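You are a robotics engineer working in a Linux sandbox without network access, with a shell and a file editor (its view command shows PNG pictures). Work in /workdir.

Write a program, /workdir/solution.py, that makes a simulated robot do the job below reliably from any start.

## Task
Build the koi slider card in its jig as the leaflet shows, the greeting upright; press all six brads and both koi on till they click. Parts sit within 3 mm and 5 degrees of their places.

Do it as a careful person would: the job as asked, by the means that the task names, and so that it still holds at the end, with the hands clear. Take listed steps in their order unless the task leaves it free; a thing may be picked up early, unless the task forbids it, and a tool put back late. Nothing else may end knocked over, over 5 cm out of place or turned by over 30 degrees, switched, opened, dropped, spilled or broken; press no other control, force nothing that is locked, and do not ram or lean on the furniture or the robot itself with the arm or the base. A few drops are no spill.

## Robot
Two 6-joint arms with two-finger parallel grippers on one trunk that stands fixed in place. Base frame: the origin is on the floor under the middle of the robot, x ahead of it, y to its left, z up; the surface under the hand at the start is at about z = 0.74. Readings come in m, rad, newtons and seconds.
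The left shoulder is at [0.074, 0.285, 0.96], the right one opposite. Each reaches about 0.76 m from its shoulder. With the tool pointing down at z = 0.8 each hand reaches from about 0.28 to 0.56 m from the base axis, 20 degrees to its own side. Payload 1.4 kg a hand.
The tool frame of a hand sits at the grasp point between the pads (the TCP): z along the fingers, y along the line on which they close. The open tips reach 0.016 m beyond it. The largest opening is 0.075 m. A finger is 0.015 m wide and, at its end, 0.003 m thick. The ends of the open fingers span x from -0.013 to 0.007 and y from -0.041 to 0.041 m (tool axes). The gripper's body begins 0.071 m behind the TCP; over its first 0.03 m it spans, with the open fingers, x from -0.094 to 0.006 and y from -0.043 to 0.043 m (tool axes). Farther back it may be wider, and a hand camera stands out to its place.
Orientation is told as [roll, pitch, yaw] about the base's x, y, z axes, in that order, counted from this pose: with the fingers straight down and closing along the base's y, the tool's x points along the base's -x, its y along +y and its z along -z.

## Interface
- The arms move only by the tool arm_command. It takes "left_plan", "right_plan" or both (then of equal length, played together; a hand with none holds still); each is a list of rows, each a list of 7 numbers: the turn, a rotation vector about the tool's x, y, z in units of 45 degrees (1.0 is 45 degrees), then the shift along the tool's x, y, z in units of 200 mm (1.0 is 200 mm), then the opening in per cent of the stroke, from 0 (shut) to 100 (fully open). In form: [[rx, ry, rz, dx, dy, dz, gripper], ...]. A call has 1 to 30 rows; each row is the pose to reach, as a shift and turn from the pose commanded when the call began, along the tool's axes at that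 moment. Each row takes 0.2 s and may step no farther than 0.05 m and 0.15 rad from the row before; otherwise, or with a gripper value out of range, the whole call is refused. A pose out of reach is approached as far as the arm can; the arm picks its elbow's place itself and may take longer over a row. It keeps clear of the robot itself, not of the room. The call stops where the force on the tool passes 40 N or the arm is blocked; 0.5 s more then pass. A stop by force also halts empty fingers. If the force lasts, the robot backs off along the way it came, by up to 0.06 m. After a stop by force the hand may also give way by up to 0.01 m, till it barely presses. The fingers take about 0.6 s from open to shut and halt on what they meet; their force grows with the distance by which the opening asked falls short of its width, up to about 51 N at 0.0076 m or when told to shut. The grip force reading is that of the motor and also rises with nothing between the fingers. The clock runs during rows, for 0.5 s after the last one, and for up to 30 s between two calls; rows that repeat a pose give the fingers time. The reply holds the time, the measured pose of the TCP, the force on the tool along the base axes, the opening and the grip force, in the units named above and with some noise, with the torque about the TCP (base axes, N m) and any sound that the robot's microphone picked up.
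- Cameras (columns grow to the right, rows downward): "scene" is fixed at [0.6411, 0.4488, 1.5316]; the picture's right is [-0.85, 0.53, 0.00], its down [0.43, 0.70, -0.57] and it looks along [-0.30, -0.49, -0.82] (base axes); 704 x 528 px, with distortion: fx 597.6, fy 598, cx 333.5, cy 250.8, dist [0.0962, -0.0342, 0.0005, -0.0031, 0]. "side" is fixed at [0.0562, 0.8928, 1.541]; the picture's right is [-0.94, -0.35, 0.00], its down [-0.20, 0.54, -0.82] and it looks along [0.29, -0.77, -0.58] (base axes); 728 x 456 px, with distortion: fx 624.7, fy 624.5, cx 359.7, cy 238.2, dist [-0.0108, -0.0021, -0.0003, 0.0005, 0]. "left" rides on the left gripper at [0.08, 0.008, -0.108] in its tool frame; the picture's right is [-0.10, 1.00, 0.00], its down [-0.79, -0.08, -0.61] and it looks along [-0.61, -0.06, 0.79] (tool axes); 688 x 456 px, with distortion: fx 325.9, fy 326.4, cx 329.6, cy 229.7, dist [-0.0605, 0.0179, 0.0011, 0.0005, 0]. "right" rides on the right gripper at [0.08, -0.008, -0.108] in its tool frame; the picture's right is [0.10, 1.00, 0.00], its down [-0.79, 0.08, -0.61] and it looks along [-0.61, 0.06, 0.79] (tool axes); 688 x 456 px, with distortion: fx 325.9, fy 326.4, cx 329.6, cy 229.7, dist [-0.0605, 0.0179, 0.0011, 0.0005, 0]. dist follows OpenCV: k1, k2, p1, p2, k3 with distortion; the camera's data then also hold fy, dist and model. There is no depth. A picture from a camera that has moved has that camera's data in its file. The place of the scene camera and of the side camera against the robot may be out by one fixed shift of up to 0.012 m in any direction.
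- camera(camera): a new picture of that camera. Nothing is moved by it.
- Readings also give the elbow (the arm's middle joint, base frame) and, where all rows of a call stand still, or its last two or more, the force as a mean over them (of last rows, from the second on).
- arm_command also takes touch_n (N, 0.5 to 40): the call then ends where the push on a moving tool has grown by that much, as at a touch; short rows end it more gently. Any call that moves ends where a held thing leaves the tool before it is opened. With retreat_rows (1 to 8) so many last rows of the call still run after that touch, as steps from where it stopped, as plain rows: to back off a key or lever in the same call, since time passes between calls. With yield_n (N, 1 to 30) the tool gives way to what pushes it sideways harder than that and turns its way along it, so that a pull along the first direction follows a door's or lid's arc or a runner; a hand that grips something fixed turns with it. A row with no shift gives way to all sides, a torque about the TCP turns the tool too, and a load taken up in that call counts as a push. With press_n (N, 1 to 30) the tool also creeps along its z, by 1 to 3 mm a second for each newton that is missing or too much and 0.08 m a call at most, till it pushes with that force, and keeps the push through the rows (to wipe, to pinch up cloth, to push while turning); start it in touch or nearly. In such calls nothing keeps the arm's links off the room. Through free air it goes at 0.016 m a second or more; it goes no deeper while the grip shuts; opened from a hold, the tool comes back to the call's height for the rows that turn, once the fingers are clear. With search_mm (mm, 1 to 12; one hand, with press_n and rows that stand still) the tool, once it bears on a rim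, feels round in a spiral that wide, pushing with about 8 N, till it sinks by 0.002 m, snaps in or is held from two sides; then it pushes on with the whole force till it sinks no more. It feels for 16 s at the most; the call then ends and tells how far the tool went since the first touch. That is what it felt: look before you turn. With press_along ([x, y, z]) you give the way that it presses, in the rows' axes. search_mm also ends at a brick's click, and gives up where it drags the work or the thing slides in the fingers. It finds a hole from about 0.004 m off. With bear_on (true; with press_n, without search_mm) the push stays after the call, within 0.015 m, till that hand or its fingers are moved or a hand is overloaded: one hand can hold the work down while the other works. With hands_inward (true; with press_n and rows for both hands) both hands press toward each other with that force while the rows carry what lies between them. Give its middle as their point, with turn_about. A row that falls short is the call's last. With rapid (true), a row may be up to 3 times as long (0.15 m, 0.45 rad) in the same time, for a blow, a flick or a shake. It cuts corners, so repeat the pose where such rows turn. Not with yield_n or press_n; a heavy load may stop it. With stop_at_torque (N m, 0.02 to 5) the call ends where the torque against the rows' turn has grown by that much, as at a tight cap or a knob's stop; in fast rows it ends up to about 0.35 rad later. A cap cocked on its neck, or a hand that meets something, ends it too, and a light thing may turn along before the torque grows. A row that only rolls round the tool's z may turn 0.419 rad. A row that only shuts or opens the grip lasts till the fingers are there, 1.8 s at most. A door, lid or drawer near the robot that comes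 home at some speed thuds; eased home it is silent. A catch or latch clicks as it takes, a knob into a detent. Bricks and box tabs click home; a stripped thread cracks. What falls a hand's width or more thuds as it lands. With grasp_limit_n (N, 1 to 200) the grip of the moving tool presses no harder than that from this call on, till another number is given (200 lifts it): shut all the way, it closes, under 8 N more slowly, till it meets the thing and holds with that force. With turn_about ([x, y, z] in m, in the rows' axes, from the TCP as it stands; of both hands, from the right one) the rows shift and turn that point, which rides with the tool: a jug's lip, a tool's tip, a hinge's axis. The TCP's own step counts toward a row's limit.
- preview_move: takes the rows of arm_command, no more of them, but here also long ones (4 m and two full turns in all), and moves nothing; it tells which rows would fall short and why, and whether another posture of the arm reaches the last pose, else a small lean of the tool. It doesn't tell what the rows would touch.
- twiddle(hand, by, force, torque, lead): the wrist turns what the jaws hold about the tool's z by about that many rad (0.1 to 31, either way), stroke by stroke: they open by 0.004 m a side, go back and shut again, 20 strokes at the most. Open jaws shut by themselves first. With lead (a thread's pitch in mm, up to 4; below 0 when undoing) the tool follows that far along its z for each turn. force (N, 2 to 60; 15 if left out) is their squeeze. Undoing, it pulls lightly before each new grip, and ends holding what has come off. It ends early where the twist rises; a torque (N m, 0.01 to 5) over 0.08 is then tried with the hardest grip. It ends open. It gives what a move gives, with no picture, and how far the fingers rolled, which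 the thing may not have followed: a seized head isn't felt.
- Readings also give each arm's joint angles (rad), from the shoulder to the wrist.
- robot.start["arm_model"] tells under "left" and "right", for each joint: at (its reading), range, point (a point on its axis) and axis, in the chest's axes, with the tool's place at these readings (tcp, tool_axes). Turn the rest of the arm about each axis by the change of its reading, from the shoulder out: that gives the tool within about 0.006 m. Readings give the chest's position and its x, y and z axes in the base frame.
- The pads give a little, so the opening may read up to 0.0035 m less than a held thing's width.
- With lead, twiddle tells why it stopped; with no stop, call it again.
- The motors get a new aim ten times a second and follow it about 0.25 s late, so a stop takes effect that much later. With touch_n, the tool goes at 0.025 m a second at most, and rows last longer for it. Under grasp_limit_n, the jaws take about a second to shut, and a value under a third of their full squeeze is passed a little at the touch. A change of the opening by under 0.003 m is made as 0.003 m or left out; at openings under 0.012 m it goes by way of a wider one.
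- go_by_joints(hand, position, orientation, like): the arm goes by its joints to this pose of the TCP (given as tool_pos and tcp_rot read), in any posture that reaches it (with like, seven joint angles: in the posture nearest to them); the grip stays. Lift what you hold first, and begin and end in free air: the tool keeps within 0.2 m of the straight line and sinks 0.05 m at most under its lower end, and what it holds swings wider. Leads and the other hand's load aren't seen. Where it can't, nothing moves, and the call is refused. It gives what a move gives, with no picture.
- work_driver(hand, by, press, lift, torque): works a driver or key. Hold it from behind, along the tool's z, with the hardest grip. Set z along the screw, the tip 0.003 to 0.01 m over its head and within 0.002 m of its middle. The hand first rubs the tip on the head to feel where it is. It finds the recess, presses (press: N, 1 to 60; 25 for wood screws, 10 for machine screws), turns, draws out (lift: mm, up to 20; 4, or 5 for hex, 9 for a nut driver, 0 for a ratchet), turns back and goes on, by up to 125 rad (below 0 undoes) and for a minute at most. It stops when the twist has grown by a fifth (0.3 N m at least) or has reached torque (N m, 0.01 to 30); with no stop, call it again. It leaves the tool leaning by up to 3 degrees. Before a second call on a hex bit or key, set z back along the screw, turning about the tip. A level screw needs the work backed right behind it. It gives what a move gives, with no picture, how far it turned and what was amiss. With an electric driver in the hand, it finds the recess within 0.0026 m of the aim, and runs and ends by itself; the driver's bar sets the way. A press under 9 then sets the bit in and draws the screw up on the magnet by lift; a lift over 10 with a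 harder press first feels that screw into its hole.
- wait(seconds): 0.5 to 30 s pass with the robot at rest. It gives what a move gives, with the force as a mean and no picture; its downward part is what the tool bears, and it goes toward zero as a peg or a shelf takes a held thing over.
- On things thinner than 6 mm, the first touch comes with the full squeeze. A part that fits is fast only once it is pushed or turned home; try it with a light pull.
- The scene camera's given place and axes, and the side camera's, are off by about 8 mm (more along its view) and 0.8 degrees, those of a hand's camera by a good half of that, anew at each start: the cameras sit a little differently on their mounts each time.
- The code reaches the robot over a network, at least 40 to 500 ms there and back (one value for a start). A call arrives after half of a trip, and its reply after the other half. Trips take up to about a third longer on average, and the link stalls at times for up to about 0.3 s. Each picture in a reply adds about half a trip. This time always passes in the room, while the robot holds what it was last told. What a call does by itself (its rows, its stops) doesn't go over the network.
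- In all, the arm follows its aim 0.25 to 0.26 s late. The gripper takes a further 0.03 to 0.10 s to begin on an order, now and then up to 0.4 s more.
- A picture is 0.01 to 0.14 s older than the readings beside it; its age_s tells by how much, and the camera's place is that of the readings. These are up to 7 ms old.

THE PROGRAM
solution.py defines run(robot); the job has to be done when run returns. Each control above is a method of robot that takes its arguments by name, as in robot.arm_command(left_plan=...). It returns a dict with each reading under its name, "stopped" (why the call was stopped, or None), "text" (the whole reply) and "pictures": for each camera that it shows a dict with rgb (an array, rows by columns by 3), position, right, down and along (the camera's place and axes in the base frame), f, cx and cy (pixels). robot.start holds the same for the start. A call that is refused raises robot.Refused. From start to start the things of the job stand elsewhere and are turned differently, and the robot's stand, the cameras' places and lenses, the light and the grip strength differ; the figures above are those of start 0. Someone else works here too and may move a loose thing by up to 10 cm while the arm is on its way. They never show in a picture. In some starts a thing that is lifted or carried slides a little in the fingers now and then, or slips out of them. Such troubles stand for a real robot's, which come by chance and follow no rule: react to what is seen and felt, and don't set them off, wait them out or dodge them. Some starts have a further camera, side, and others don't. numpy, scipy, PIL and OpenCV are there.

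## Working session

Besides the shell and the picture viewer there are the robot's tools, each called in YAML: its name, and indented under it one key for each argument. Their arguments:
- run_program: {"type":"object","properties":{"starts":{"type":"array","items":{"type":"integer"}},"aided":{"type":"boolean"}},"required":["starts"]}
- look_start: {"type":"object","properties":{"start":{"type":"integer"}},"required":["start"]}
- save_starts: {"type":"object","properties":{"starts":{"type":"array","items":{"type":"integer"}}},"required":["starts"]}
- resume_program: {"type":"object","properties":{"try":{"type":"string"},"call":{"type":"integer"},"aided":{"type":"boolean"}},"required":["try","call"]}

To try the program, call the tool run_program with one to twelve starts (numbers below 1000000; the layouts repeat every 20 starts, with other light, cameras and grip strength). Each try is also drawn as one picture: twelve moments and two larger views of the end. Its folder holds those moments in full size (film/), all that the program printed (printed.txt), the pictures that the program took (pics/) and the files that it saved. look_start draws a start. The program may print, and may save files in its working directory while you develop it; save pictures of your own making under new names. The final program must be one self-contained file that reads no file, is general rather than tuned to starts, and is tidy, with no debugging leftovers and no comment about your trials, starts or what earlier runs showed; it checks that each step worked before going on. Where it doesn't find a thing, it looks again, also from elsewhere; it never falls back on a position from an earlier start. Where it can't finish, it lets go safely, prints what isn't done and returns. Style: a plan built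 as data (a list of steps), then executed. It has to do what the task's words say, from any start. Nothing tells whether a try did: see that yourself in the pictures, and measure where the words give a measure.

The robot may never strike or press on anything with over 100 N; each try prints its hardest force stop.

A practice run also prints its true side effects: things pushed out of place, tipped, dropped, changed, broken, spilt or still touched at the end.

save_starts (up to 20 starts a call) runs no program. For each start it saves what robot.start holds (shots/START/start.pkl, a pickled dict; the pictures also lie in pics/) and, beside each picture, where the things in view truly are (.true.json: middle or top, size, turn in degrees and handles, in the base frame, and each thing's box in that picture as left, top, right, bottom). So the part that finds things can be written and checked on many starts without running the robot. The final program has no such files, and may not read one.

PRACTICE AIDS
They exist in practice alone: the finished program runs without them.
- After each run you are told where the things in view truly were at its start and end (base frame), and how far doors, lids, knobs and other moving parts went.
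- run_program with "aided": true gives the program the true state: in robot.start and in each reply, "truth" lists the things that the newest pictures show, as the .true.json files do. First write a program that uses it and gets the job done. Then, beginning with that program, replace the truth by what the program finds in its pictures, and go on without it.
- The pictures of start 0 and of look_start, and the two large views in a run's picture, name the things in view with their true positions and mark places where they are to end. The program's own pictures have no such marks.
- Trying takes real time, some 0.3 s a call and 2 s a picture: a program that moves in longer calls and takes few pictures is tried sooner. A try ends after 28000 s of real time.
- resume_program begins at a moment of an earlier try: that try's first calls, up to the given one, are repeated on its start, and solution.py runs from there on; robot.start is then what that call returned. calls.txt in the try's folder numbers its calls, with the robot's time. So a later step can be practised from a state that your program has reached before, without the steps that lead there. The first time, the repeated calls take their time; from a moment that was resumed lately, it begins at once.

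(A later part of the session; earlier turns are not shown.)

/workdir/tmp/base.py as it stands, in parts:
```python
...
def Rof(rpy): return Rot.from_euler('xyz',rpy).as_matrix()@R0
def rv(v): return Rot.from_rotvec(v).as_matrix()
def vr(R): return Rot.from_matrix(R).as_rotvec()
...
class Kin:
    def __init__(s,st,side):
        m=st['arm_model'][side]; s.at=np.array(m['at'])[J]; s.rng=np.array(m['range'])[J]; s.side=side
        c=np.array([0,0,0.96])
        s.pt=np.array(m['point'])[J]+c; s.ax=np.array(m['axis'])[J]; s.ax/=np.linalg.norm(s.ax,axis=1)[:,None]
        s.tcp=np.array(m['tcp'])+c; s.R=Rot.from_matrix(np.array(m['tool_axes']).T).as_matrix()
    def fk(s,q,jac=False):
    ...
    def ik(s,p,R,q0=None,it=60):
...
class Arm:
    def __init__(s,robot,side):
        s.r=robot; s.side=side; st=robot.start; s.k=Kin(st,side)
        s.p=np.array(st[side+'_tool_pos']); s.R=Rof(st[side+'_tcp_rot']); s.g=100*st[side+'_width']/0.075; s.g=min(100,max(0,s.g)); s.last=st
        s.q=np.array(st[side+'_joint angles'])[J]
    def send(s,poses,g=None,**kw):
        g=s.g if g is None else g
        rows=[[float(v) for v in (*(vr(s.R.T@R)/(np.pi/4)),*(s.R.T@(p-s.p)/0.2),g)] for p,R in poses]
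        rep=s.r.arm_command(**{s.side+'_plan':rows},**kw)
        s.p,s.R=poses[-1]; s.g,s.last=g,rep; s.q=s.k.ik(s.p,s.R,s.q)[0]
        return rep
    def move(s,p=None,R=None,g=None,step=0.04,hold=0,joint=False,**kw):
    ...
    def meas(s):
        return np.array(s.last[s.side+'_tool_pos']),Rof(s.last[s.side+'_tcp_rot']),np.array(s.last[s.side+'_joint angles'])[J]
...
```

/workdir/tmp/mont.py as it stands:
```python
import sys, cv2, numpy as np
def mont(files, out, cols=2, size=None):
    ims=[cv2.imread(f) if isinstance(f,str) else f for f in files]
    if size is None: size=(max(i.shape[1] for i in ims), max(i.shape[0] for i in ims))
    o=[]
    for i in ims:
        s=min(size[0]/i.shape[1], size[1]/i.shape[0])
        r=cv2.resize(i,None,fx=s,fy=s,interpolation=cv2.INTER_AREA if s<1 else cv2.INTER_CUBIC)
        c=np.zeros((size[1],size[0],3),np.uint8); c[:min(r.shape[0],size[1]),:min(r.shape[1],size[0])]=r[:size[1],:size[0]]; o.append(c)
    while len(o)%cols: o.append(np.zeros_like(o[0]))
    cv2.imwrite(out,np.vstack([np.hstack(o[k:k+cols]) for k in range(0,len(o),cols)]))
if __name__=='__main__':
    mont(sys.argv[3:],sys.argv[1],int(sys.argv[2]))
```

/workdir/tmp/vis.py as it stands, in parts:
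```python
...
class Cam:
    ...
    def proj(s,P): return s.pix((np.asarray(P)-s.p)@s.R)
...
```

run_program:
  starts: [2]

```text
start 2: the program ran to its end; ended at 126 s after 124 calls; force stops 0; side effects: none; picture: runs/005_start2/film.png
truly, at the start (base frame, m): black spacer strip middle [0.459, -0.3, 0.761], turned -90.0 degrees; black spacer strip middle [0.411, -0.3, 0.761], turned -90.0 degrees; black spacer strip middle [0.363, -0.3, 0.761], turned -90.0 degrees; mint green inked band middle [0.372, 0.19, 0.76], turned -90.0 degrees; teal inked band middle [0.297, 0.19, 0.76], turned -90.0 degrees; blue inked band middle [0.447, 0.19, 0.76], turned -90.0 degrees; greeting banner middle [0.227, 0.19, 0.76], turned -90.0 degrees; lily pad middle [0.227, -0.245, 0.76], turned -90.0 degrees; white slider middle [0.27, 0.017, 0.755], turned 124.0 degrees; lily pad middle [0.227, -0.345, 0.76], turned -90.0 degrees; white slider middle [0.27, -0.095, 0.755], turned -90.0 degrees; orange koi middle [0.297, -0.242, 0.761], turned -90.0 degrees; orange koi middle [0.297, -0.342, 0.761], turned -90.0 degrees; gold brad middle [0.169, -0.03, 0.745], turned -104.0 degrees; gold brad middle [0.182, -0.296, 0.754], turned -109.0 degrees; gold brad middle [0.221, -0.101, 0.754], turned 60.0 degrees
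truly, at the end (base frame, m): black spacer strip middle [0.459, -0.3, 0.761], turned -90.0 degrees; black spacer strip middle [0.411, -0.3, 0.761], turned -90.0 degrees; black spacer strip middle [0.363, -0.3, 0.761], turned -90.0 degrees; mint green inked band middle [0.372, 0.19, 0.76], turned -90.0 degrees; teal inked band middle [0.297, 0.19, 0.76], turned -90.0 degrees; blue inked band middle [0.447, 0.19, 0.76], turned -90.0 degrees; greeting banner middle [0.227, 0.19, 0.76], turned -90.0 degrees; lily pad middle [0.227, -0.245, 0.76], turned -90.0 degrees; white slider middle [0.27, 0.017, 0.755], turned 124.0 degrees; lily pad middle [0.227, -0.345, 0.76], turned -90.0 degrees; white slider middle [0.27, -0.095, 0.755], turned -90.0 degrees; orange koi middle [0.297, -0.242, 0.761], turned -90.0 degrees; orange koi middle [0.297, -0.342, 0.761], turned -90.0 degrees; gold brad middle [0.169, -0.03, 0.745], turned -104.0 degrees; gold brad middle [0.182, -0.296, 0.754], turned -109.0 degrees; gold brad middle [0.221, -0.101, 0.754], turned 60.0 degrees
```

```bash
cd /workdir; python3 - <<'E'
import sys,glob; sys.path.insert(0,'tmp')
from base import *
import matplotlib; matplotlib.use('Agg'); import matplotlib.pyplot as plt
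log,am=pickle.load(open(sorted(glob.glob('runs/*/log.pkl'))[-1],'rb'))
fig,ax=plt.subplots(2,6,figsize=(18,6))
for r,side in enumerate(('right','left')):
    k=Kin({'arm_model':am},side)
    qc=np.array([l[1] for l in log if l[0]==side]); qm=np.array([l[2][side+'_joint angles'] for l in log if l[0]==side])[:,J]
    pm=np.array([l[2][side+'_tool_pos'] for l in log if l[0]==side])
    e=np.array([k.fk(q)[0] for q in qm])-pm; print(e.mean(0)*1000,e.std(0)*1000); print(qm[:14,1])
    for j in range(6):
        ax[r,j].plot((qc[:49,j]-qc[0,j])*1000,(qm[:49,j]-qc[0,j])*1000,'.-'); ax[r,j].plot((qc[48:,j]-qc[0,j])*1000,(qm[48:,j]-qc[0,j])*1000,'r.'); ax[r,j].grid()
plt.tight_layout(); plt.savefig('tmp/m1.png',dpi=80)
E
```

```text
Traceback (most recent call last):
  File "<stdin>", line 3, in <module>
ModuleNotFoundError: No module named 'matplotlib'
```

View /workdir/tmp/m1.png

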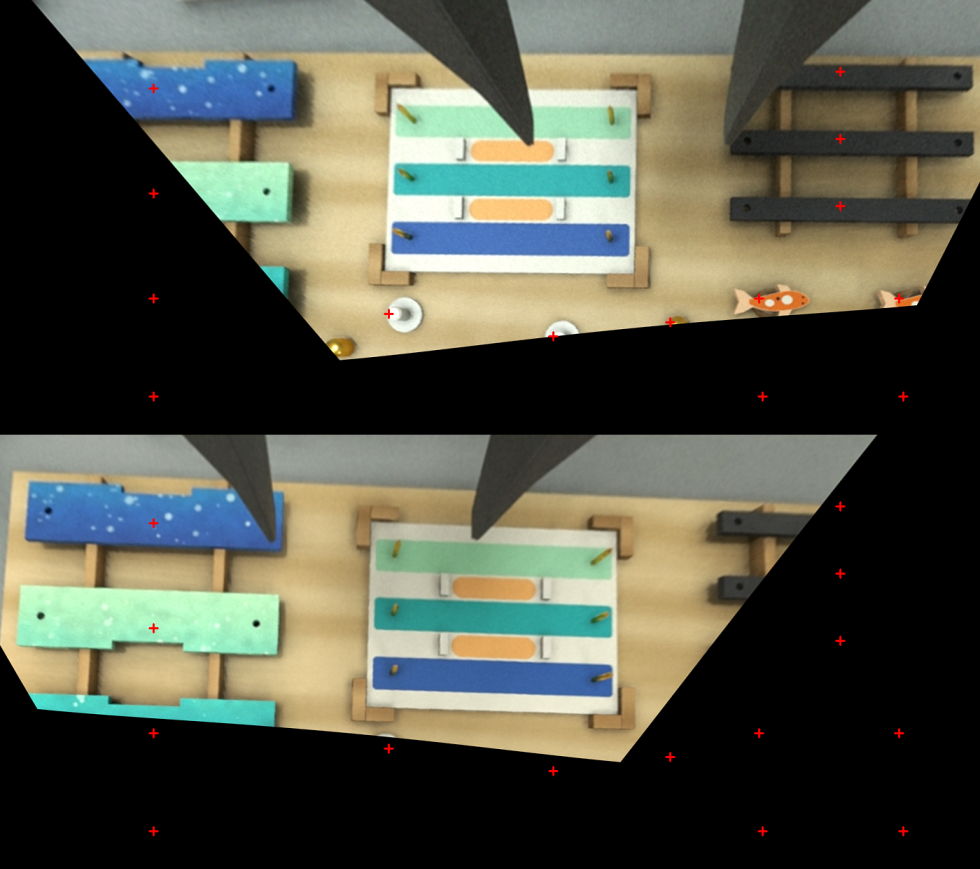

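```bash
cd /workdir; python3 - <<'E'
import sys,glob; sys.path.insert(0,'tmp')
from base import *
log,am=pickle.load(open(sorted(glob.glob('runs/*/log.pkl'))[-1],'rb'))
for r,side in enumerate(('right','left')):
    k=Kin({'arm_model':am},side)
    qc=np.array([l[1] for l in log if l[0]==side]); qm=np.array([l[2][side+'_joint angles'] for l in log if l[0]==side])[:,J]
    pm=np.array([l[2][side+'_tool_pos'] for l in log if l[0]==side])
    e=np.array([k.fk(q)[0] for q in qm])-pm; print(e.mean(0)*1000,e.std(0)*1000); print(qm[:14,1])
    print('cmd',' '.join('%d'%round(v) for v in (qc[:,0]-qc[0,0])*1000))
    for j in range(6): print(j,' '.join('%d'%round(v) for v in (qm[:,j]-qc[0,j])*1000*(-1 if j==1 else 1)))
E
```

```text
[-0.0227  0.0125 -0.0041] [0.2305 0.31   0.325 ]
[0.855 0.853 0.853 0.848 0.848 0.846 0.843 0.838 0.838 0.84  0.838 0.838 0.838 0.836]
cmd 0 2 4 6 8 10 12 14 16 18 20 22 24 22 20 18 16 14 12 10 8 6 4 2 0 -2 -4 -6 -8 -10 -12 -14 -16 -18 -20 -22 -24 -22 -20 -18 -16 -14 -12 -10 -8 -6 -4 -2 0 20 0 -20 0 10 4 14 -5 30 22 0
0 -2 0 1 5 8 10 10 10 13 15 15 19 24 20 19 20 19 15 15 15 8 6 6 5 1 0 -2 -4 -4 -7 -7 -14 -14 -14 -16 -21 -23 -21 -20 -20 -16 -16 -16 -14 -7 -7 -7 -2 0 19 5 -20 -4 10 5 10 0 26 20 0
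1 -3 -1 -1 4 4 6 9 14 14 12 14 14 14 16 14 12 12 12 12 11 11 11 6 2 4 4 -1 -5 -5 -14 -14 -12 -12 -14 -21 -28 -26 -26 -24 -21 -15 -14 -15 -10 -10 -10 -10 -8 -7 19 -1 -15 -7 7 6 11 0 19 21 7
2 -17 -11 -1 11 11 11 15 22 24 13 10 10 11 15 15 6 6 13 15 11 11 10 1 -3 10 10 -3 -11 -13 -24 -17 -6 -11 -15 -25 -39 -25 -24 -20 -11 -4 -4 -4 1 -1 -3 -3 -1 1 24 -8 -17 3 13 3 13 -6 25 29 3
3 16 10 5 2 7 5 5 5 5 24 26 26 31 24 24 24 24 14 12 12 5 7 9 9 -10 -9 -2 0 -4 0 -7 -17 -16 -16 -14 -9 -23 -23 -23 -24 -24 -21 -21 -21 -12 -12 -10 -2 -4 12 9 -17 0 9 7 12 0 30 19 0
4 -2 -2 -2 3 9 9 9 9 14 14 14 14 22 19 19 19 19 14 14 14 3 3 3 3 3 3 -4 -4 -7 -7 -7 -18 -18 -18 -18 -23 -23 -23 -23 -23 -16 -16 -16 -16 -11 -11 -11 -5 -4 16 2 -19 -4 9 5 7 0 29 22 -2
5 6 6 6 4 7 9 9 9 11 13 13 14 20 20 20 20 20 16 16 16 11 9 9 7 6 4 -1 -3 -3 -5 -5 -12 -10 -12 -14 -17 -17 -24 -22 -22 -20 -19 -20 -19 -5 -5 -5 -1 0 18 2 -17 -7 6 2 6 -3 21 21 0
[ 0.0258 -0.0156  0.0329] [0.3076 0.3002 0.2828]
[0.864 0.864 0.864 0.862 0.86  0.859 0.855 0.855 0.855 0.852 0.845 0.845 0.843 0.845]
cmd 0 2 4 6 8 10 12 14 16 18 20 22 24 22 20 18 16 14 12 10 8 6 4 2 0 -2 -4 -6 -8 -10 -12 -14 -16 -18 -20 -22 -24 -22 -20 -18 -16 -14 -12 -10 -8 -6 -4 -2 0 20 0 -20 0 10 4 14 -5 30 22 0
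0 0 0 6 6 6 9 9 11 13 14 14 21 20 18 16 16 18 14 14 11 11 9 7 4 2 2 2 -1 -5 -5 -8 -10 -12 -15 -15 -15 -22 -19 -20 -19 -19 -17 -10 -10 -10 -7 -7 -7 -7 14 6 -19 -7 6 4 11 -1 28 25 6
1 3 3 3 5 7 8 12 12 12 15 22 22 24 22 22 22 17 19 14 12 12 10 7 8 7 1 -4 -6 -9 -13 -14 -14 -14 -18 -20 -25 -27 -23 -23 -23 -20 -16 -16 -14 -7 -7 -6 -4 0 14 3 -13 -4 7 7 12 1 27 27 5
2 -6 -3 -3 2 11 18 18 18 20 25 32 30 30 30 29 20 11 11 6 6 15 15 4 6 6 -1 -8 -12 -15 -20 -22 -13 -15 -25 -25 -34 -36 -27 -20 -20 -13 -12 -12 -8 2 1 4 4 8 16 -1 -13 -3 9 2 13 -3 41 36 4
3 5 2 7 5 4 5 5 5 9 9 7 14 14 18 18 21 25 19 21 21 4 2 5 2 2 2 4 -2 0 0 0 -16 -16 -12 -12 -10 -12 -17 -21 -17 -17 -17 -14 -14 -16 -12 -12 -12 -5 21 0 -21 2 9 7 12 -5 23 14 2
4 -2 -2 3 3 3 10 9 9 16 14 14 21 21 19 21 21 21 16 16 7 9 9 9 0 0 0 0 -5 -5 -5 -12 -11 -11 -18 -18 -18 -25 -25 -25 -18 -18 -18 -11 -11 -11 -5 -5 -5 0 17 3 -12 -4 7 5 12 -5 29 22 5
5 -3 -1 0 2 2 6 6 7 9 11 11 16 16 16 14 16 14 13 13 7 7 7 7 4 0 0 2 -3 -5 -5 -7 -8 -10 -12 -12 -12 -17 -17 -17 -15 -15 -15 -10 -8 -8 -5 -5 -5 -3 16 6 -15 -5 6 6 13 -8 30 27 4
```

```bash
cd /workdir; cat tmp/base.py > solution.py; cat >> solution.py <<'E'
def run(robot):
    L=Arm(robot,'left'); R=Arm(robot,'right'); rng=np.random.default_rng(0)
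    for A,O,p,yaw,park in ((R,L,[0.45,-0.1,0.82],1.57,[0.25,0.45,0.98]),(L,R,[0.40,0.15,0.82],-1.0,[0.25,-0.45,0.98])):
        O.move(park,[0,0,0],joint=True)
        A.move(p,[0,0,yaw],joint=True,g=0); p=np.array(p); Rg=A.R.copy()
        for name,up,side,prof in (('fast',0.012,0.0,[1,1,0]),('fastside',0.012,0.012,[1,1,0]),('slowside',0.012,0.012,[1,1,.75,.5,.25,0]),('slowsmall',0.006,0.008,[1,1,.66,.33,0]),('slow',0.010,0.0,[1,1,.8,.6,.4,.2,0]),('big',0.02,0.02,[1,1,.5,0])):
            E=[];E2=[]
            for i in range(8):
                g=p+rng.uniform(-.002,.002,3); qg=A.k.ik(g,Rg,A.q)[0]; d=A.k.ik(g+[0,0,up],Rg,qg)[0]-qg; d[[0,4,5]]+=side*np.array([0.7,1,1])
                A.send([A.k.fk(qg+d*f) for f in prof]); pm,Rm,q=A.meas(); E.append(np.r_[pm-g,vr(Rm@Rg.T)]*1000)
                A.move(g-[0,0,0.004]); pm,Rm,q=A.meas(); E2.append(np.r_[pm-A.p,vr(Rm@Rg.T)]*1000-E[-1])
            print(A.side,name,'mean',np.round(np.mean(E,0),1),'sd',np.round(np.std(E,0),2),'then',np.round(np.mean(E2,0)[:3],1),np.round(np.std(E2,0)[:3],2))
E
```

```text
(no output)
```

run_program:
  starts: [2]

```text
start 2: the program ran to its end; ended at 262 s after 196 calls; force stops 0; side effects: none; picture: runs/006_start2/film.png
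truly, at the start (base frame, m): black spacer strip middle [0.459, -0.3, 0.761], turned -90.0 degrees; black spacer strip middle [0.411, -0.3, 0.761], turned -90.0 degrees; black spacer strip middle [0.363, -0.3, 0.761], turned -90.0 degrees; mint green inked band middle [0.372, 0.19, 0.76], turned -90.0 degrees; teal inked band middle [0.297, 0.19, 0.76], turned -90.0 degrees; blue inked band middle [0.447, 0.19, 0.76], turned -90.0 degrees; greeting banner middle [0.227, 0.19, 0.76], turned -90.0 degrees; lily pad middle [0.227, -0.245, 0.76], turned -90.0 degrees; white slider middle [0.27, 0.017, 0.755], turned 124.0 degrees; lily pad middle [0.227, -0.345, 0.76], turned -90.0 degrees; white slider middle [0.27, -0.095, 0.755], turned -90.0 degrees; orange koi middle [0.297, -0.242, 0.761], turned -90.0 degrees; orange koi middle [0.297, -0.342, 0.761], turned -90.0 degrees; gold brad middle [0.169, -0.03, 0.745], turned -104.0 degrees; gold brad middle [0.182, -0.296, 0.754], turned -109.0 degrees; gold brad middle [0.221, -0.101, 0.754], turned 60.0 degrees
truly, at the end (base frame, m): black spacer strip middle [0.459, -0.3, 0.761], turned -90.0 degrees; black spacer strip middle [0.411, -0.3, 0.761], turned -90.0 degrees; black spacer strip middle [0.363, -0.3, 0.761], turned -90.0 degrees; mint green inked band middle [0.372, 0.19, 0.76], turned -90.0 degrees; teal inked band middle [0.297, 0.19, 0.76], turned -90.0 degrees; blue inked band middle [0.447, 0.19, 0.76], turned -90.0 degrees; greeting banner middle [0.227, 0.19, 0.76], turned -90.0 degrees; lily pad middle [0.227, -0.245, 0.76], turned -90.0 degrees; white slider middle [0.27, 0.017, 0.755], turned 124.0 degrees; lily pad middle [0.227, -0.345, 0.76], turned -90.0 degrees; white slider middle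 [0.27, -0.095, 0.755], turned -90.0 degrees; orange koi middle [0.297, -0.242, 0.761], turned -90.0 degrees; orange koi middle [0.297, -0.342, 0.761], turned -90.0 degrees; gold brad middle [0.169, -0.03, 0.745], turned -104.0 degrees; gold brad middle [0.182, -0.296, 0.754], turned -109.0 degrees; gold brad middle [0.221, -0.101, 0.754], turned 60.0 degrees
right fast mean [ 1.1  1.1  2.2  5.1 -2.8 -0. ] sd [1.13 0.47 1.13 1.27 1.79 1.42] then [-0.4 -0.1  0.6] [0.82 0.69 0.89]
right fastside mean [ 0.4  1.5  1.9  2.4 -4.3 -0.5] sd [0.79 1.34 1.5  1.22 2.28 2.45] then [-0.4  0.1  0.5] [0.48 0.95 0.96]
right slowside mean [-0.4  1.5  2.   1.1 -2.4  0.7] sd [0.4  0.63 0.87 2.67 2.69 2.9 ] then [0.3 0.1 0.8] [0.58 1.03 0.93]
right slowsmall mean [-0.2  0.5  1.7 -2.6 -2.9  0.4] sd [0.54 0.62 1.21 2.06 2.26 1.8 ] then [ 0.4 -0.1  1. ] [0.78 0.61 1.17]
right slow mean [ 0.1  0.4  1.9 -2.1 -3.5  0.1] sd [0.58 0.77 1.13 1.53 2.06 0.93] then [0.1 0.2 0.9] [0.59 0.51 1.02]
right big mean [ 0.5  1.2  3.5  1.9 -7.2  0.9] sd [0.83 0.78 0.38 1.37 2.38 2.47] then [-0.4 -0.2 -0.1] [0.69 0.7  0.72]
left fast mean [ 0.7 -0.8  3.4 -6.1 -7.8 -2.9] sd [0.89 1.16 0.4  1.01 1.47 1.17] then [-0.4  0.6 -0.9] [0.42 0.82 0.55]
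left fastside mean [ 0.7 -1.3  2.5 -1.  -5.8 -0.9] sd [1.03 1.47 1.07 2.39 1.24 2.93] then [-0.5  0.5 -0.4] [1.13 0.99 1.11]
left slowside mean [ 0.9 -0.4  2.1 -1.2 -5.3  1.1] sd [0.49 0.76 0.49 1.03 1.49 2.03] then [-0.1 -0.   0.1] [0.48 1.05 0.24]
left slowsmall mean [ 0.5 -0.1  1.9  1.6 -1.5  2.4] sd [0.48 0.64 0.8  1.67 1.14 1.32] then [ 0.5 -0.1  0.6] [0.73 0.36 0.77]
left slow mean [ 0.7 -0.1  2.5  1.2 -1.4  0.8] sd [0.45 0.48 0.69 0.69 1.15 0.97] then [ 0.2 -0.4  0.3] [0.36 0.48 0.91]
left big mean [ 0.5 -1.6  2.2  0.4 -6.6 -0.4] sd [1.07 0.96 0.72 1.29 2.44 1.73] then [0.  0.3 0. ] [1.04 0.63 0.91]
```

```bash
cd /workdir; cat tmp/base.py > solution.py; cat >> solution.py <<'E'
def run(robot):
    L=Arm(robot,'left'); R=Arm(robot,'right'); rng=np.random.default_rng(0)
    A=R; L.move([0.25,0.45,0.98],[0,0,0],joint=True); p=np.array([0.42,-0.15,0.80])
    A.move(p,[0,0,1.57],joint=True,g=0); Rg=A.R.copy()
    def T(name,offs,prof):
        E=[]
        for o in offs:
            g=p+o; A.send([(g+np.array([0,0,f]),Rg) for f in prof]); pm,Rm,q=A.meas(); E.append((pm-p)*1000)
        print(name); 
        for r in np.array(E).T: print('  ',' '.join('%.1f'%v for v in r))
    prof=[0.01,0.01,0.008,0.006,0.004,0.002,0]
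    T('same',np.zeros((8,3)),prof)
    T('scanx',np.outer(np.arange(16)*0.00025,[1,0,0]),prof)
    T('scany',np.outer(np.arange(16)*0.00025,[0,1,0]),prof)
    T('creepz',np.outer(-np.arange(20)*0.0005,[0,0,1]),[0])
    T('creepx',np.outer(np.arange(20)*0.0005,[1,0,0])+[0,0,-0.01],[0])
    E=[]
    for i in range(10):
        A.send([(p+np.array([0.01,0,-0.01]),Rg)]); E.append((A.meas()[0]-p)*1000)
    for r in np.array(E).T: print('  ',' '.join('%.1f'%v for v in r))
E
```

```text
(no output)
```

run_program:
  starts: [2]

```text
start 2: the program ran to its end; ended at 138 s after 92 calls; force stops 0; side effects: none; picture: runs/007_start2/film.png
truly, at the start (base frame, m): black spacer strip middle [0.459, -0.3, 0.761], turned -90.0 degrees; black spacer strip middle [0.411, -0.3, 0.761], turned -90.0 degrees; black spacer strip middle [0.363, -0.3, 0.761], turned -90.0 degrees; mint green inked band middle [0.372, 0.19, 0.76], turned -90.0 degrees; teal inked band middle [0.297, 0.19, 0.76], turned -90.0 degrees; blue inked band middle [0.447, 0.19, 0.76], turned -90.0 degrees; greeting banner middle [0.227, 0.19, 0.76], turned -90.0 degrees; lily pad middle [0.227, -0.245, 0.76], turned -90.0 degrees; white slider middle [0.27, 0.017, 0.755], turned 124.0 degrees; lily pad middle [0.227, -0.345, 0.76], turned -90.0 degrees; white slider middle [0.27, -0.095, 0.755], turned -90.0 degrees; orange koi middle [0.297, -0.242, 0.761], turned -90.0 degrees; orange koi middle [0.297, -0.342, 0.761], turned -90.0 degrees; gold brad middle [0.169, -0.03, 0.745], turned -104.0 degrees; gold brad middle [0.182, -0.296, 0.754], turned -109.0 degrees; gold brad middle [0.221, -0.101, 0.754], turned 60.0 degrees
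truly, at the end (base frame, m): black spacer strip middle [0.459, -0.3, 0.761], turned -90.0 degrees; black spacer strip middle [0.411, -0.3, 0.761], turned -90.0 degrees; black spacer strip middle [0.363, -0.3, 0.761], turned -90.0 degrees; mint green inked band middle [0.372, 0.19, 0.76], turned -90.0 degrees; teal inked band middle [0.297, 0.19, 0.76], turned -90.0 degrees; blue inked band middle [0.447, 0.19, 0.76], turned -90.0 degrees; greeting banner middle [0.227, 0.19, 0.76], turned -90.0 degrees; lily pad middle [0.227, -0.245, 0.76], turned -90.0 degrees; white slider middle [0.27, 0.017, 0.755], turned 124.0 degrees; lily pad middle [0.227, -0.345, 0.76], turned -90.0 degrees; white slider middle [0.27, -0.095, 0.755], turned -90.0 degrees; orange koi middle [0.297, -0.242, 0.761], turned -90.0 degrees; orange koi middle [0.297, -0.342, 0.761], turned -90.0 degrees; gold brad middle [0.169, -0.03, 0.745], turned -104.0 degrees; gold brad middle [0.182, -0.296, 0.754], turned -109.0 degrees; gold brad middle [0.221, -0.101, 0.754], turned 60.0 degrees
same
   2.3 -0.1 0.4 0.1 0.4 0.2 -0.6 0.4
   1.1 0.3 0.2 -1.0 1.4 0.6 0.2 0.7
   2.7 2.4 3.3 1.6 1.9 3.2 3.6 3.4
scanx
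   0.2 0.8 0.5 0.4 0.8 2.2 2.2 1.6 1.8 1.8 1.9 2.1 3.1 2.6 3.5 3.6
   0.9 1.0 1.1 1.3 2.0 0.4 1.4 0.6 1.9 1.5 1.2 0.3 0.7 0.3 1.8 1.0
   2.1 3.6 2.1 2.3 2.0 2.7 2.5 2.5 2.9 3.4 3.2 1.7 2.7 2.4 3.6 3.4
scany
   -0.3 -0.7 0.5 0.1 1.1 0.4 -0.1 -1.1 -0.7 0.1 0.0 -0.1 -0.1 0.6 0.6 -0.8
   0.9 0.6 1.2 1.3 1.7 1.4 1.8 2.3 2.4 1.7 3.0 2.9 3.5 3.4 4.1 3.3
   2.7 2.5 3.0 2.1 2.6 2.5 2.9 2.6 2.5 2.4 2.2 2.7 2.2 1.7 2.7 1.9
creepz
   -2.9 -2.4 -2.0 -2.0 -2.0 -1.4 -0.9 -1.0 -1.4 -1.1 -1.3 -0.8 -1.1 -1.2 -1.0 -0.3 -0.3 -0.6 -0.5 -0.3
   0.4 0.0 0.1 0.1 0.1 0.9 0.6 1.0 1.2 0.8 0.4 0.6 0.7 0.6 0.5 0.6 0.6 0.1 1.0 0.7
   -0.7 -0.8 -0.8 -0.8 -0.8 -1.3 -1.7 -1.7 -1.8 -2.1 -3.7 -3.7 -4.2 -4.2 -4.6 -5.2 -5.2 -6.5 -7.2 -7.1
creepx
   -0.2 -0.2 -0.2 -0.1 -0.1 0.1 1.4 1.8 2.2 3.8 3.8 4.4 4.9 5.7 5.8 7.1 7.1 7.5 8.3 8.4
   0.9 0.3 0.3 0.2 0.3 -0.7 0.1 0.1 -0.2 0.9 1.0 -0.4 0.4 0.7 0.7 1.3 1.3 1.8 1.5 1.5
   -7.7 -7.7 -7.7 -7.7 -8.7 -8.6 -8.2 -9.4 -9.2 -8.7 -8.6 -8.9 -8.9 -8.2 -8.2 -9.1 -8.9 -8.5 -8.6 -8.5
   9.0 9.0 9.0 9.1 9.1 9.1 9.1 9.1 9.2 9.2
   1.0 1.0 1.0 1.0 1.0 1.0 1.0 1.0 1.0 1.0
   -8.2 -8.1 -8.1 -8.1 -8.1 -8.1 -8.1 -8.1 -8.1 -8.1
```

```bash
cd /workdir/tmp; cat > geo.py <<'E'
from vis import *
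from mont import mont
log=pickle.load(open('../runs/003_start14/log.pkl','rb')); g,poses=pickle.load(open('ba14.pkl','rb'))
cams=[]
for i,l in enumerate(log):
    c=Cam(l['pic']); c.p,c.R=poses[i]; cams.append(c)
C=np.array([g['cx'],g['cy'],0])
def plane(idx,o,u,v,ur,vr_,res,step):
    U,V=np.meshgrid(np.arange(ur[0],ur[1],res),np.arange(vr_[1],vr_[0],-res))
    P=np.array(o)+(U[...,None]*np.array(u)+V[...,None]*np.array(v))/1000; acc=[]
    for i in idx:
        uv=cams[i].proj(P).astype(np.float32); im=cv2.remap(cams[i].rgb,uv[...,0],uv[...,1],cv2.INTER_CUBIC).astype(np.float32)
        im[im.sum(-1)==0]=np.nan; acc.append(im)
    im=np.nan_to_num(np.nanmedian(acc,0)); im=np.ascontiguousarray((im*min(1.6,240/np.percentile(im,99.5))).clip(0,255).astype(np.uint8)[:,:,::-1])
    for a in np.arange(np.ceil(ur[0]/step)*step,ur[1],step):
        for b in np.arange(np.ceil(vr_[0]/step)*step,vr_[1],step):
            cv2.circle(im,(int(round((a-ur[0])/res)),int(round((vr_[1]-b)/res))),3 if a==0 or b==0 else 1,(255,0,255),-1)
    return im
if __name__=='__main__':
    import warnings; warnings.simplefilter('ignore')
    a=plane([15,16,22,21],[0.347,-0.242,0.766],[0,-1,0],[1,0,0],(-30,30),(-15,15),0.075,5)
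    b=plane([17,22],[0.277,-0.245,0.762],[0,-1,0],[1,0,0],(-20,20),(-20,20),0.1,5)
    d=plane([34,35],[g['nx'],0.19-0.074,0.762],[0,-1,0],[1,0,0],(-20,20),(-20,20),0.1,5)
    def side(i,o,ur,vr_,res,step):
        o=np.array(o); r=o-cams[i].p; r[2]=0; r/=np.linalg.norm(r); return plane([i],o,np.cross(r,[0,0,1]),[0,0,1],ur,vr_,res,step)
    e=[side(4,C+[-0.044,0.074,0.752],(-10,10),(-10,30),0.1,5),side(4,C+[-0.044,-0.074,0.752],(-10,10),(-10,30),0.1,5),side(25,[0.320,-0.095,0.749],(-20,20),(-15,25),0.1,5),side(18,[0.330,-0.179,0.749],(-20,20),(-15,25),0.1,5),side(18,[0.347,-0.245,0.749],(-20,20),(-10,30),0.1,5)]
    f=plane([0,14,41,10,6,12,11,5],C+[0,0,0.756],[0,-1,0],[1,0,0],(-120,120),(-95,95),0.3,10)
    h=plane([20,19,21,14],[0.461,-0.3,0.759],[0,-1,0],[1,0,0],(-60,60),(-95,95),0.3,10)
    k=plane([33,34,35,38,31,39,36],[0.387,0.19,0.759],[0,-1,0],[1,0,0],(-100,100),(-158.5,158),0.5,10)
    row3=np.hstack([f[:633],h[:633],k[:633]])
    cv2.imwrite('m1.png',np.vstack([np.hstack([a,b,d]),np.hstack(e),row3[:,:1600]]))
E
python3 geo.py
```

```text
(no output)
```

View /workdir/tmp/m1.png

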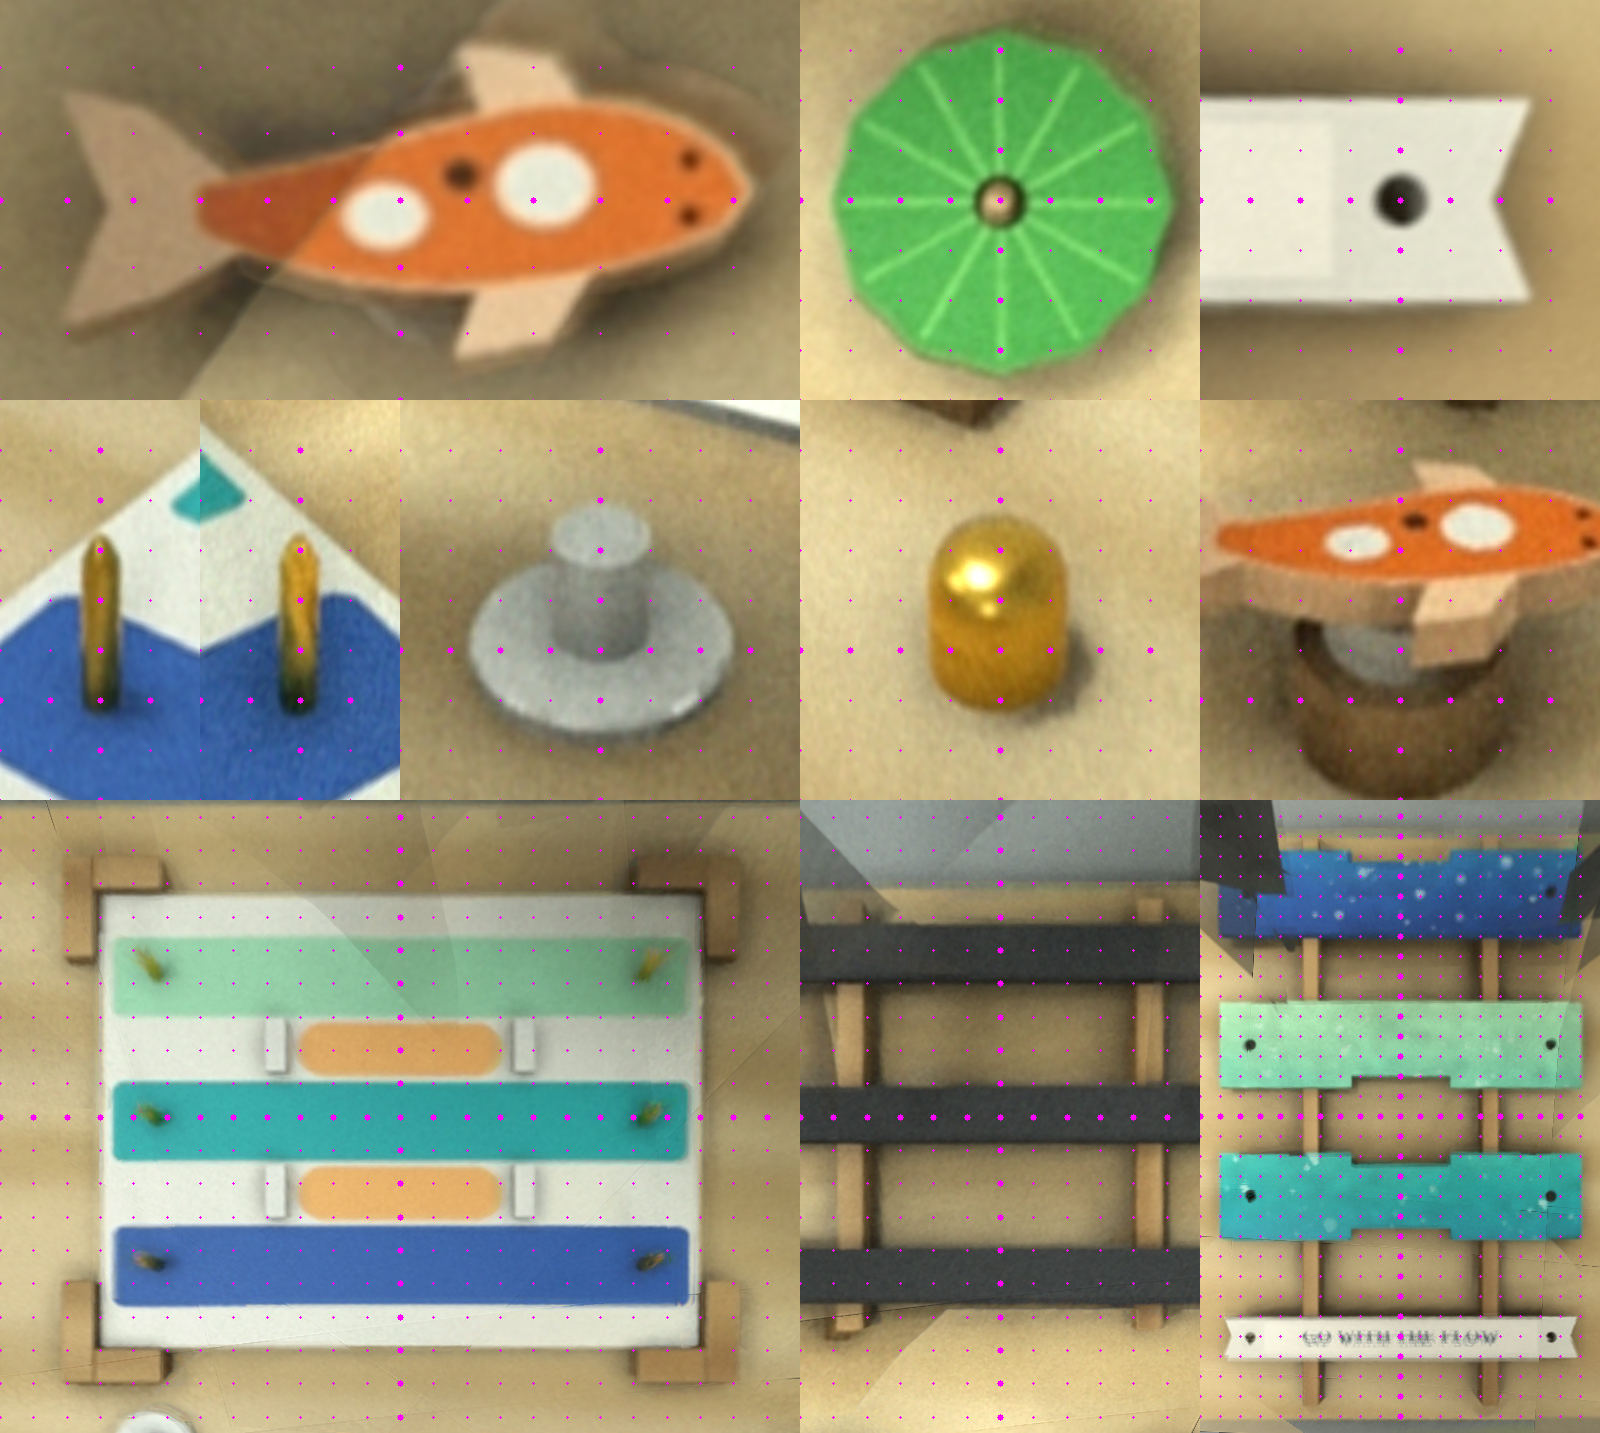

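```bash
cd /workdir/tmp; cat > geo2.py <<'E'
import geo
from geo import *
from base import Rof
import warnings; warnings.simplefilter('ignore')
out=[]
st=pickle.load(open('../shots/14/start.pkl','rb'))
for side,i,dp,dr in(('right',14,[2,2,-4.3],[-6.4,-0.7,-2.4]),('left',41,[2.9,5.1,-5.5],[-2.4,5.7,-4.7])):
    c=Cam(log[i]['pic']); R=Rof(log[i]['rep'][side+'_tcp_rot']); 
    c.R=rv(np.array(dr)/1000)@R.T@c.R; c.p=np.array([0.08,-0.008 if side=='right' else 0.008,-0.108])+np.array(dp)/1000
    cams.append(c); out.append(plane([len(cams)-1],[0.006,0,0],[0,1,0],[0,0,1],(-80,80),(-80,25),0.2,5))
st=pickle.load(open('../shots/8/start.pkl','rb')); c=Cam(st['pictures']['scene']); cams.append(c)
p=np.array(st['left_tool_pos'])
o=plane([len(cams)-1],p+[0,0.04,0],[-1,0,0],[0,0,-1],(-200,120),(-180,30),0.4,10)
o2=np.zeros((525,1600,3),np.uint8); o2[:,:800]=o[:525]
cv2.imwrite('m1.png',np.vstack([np.hstack(out),o2]))
E
python3 geo2.py
```

```text
(no output)
```

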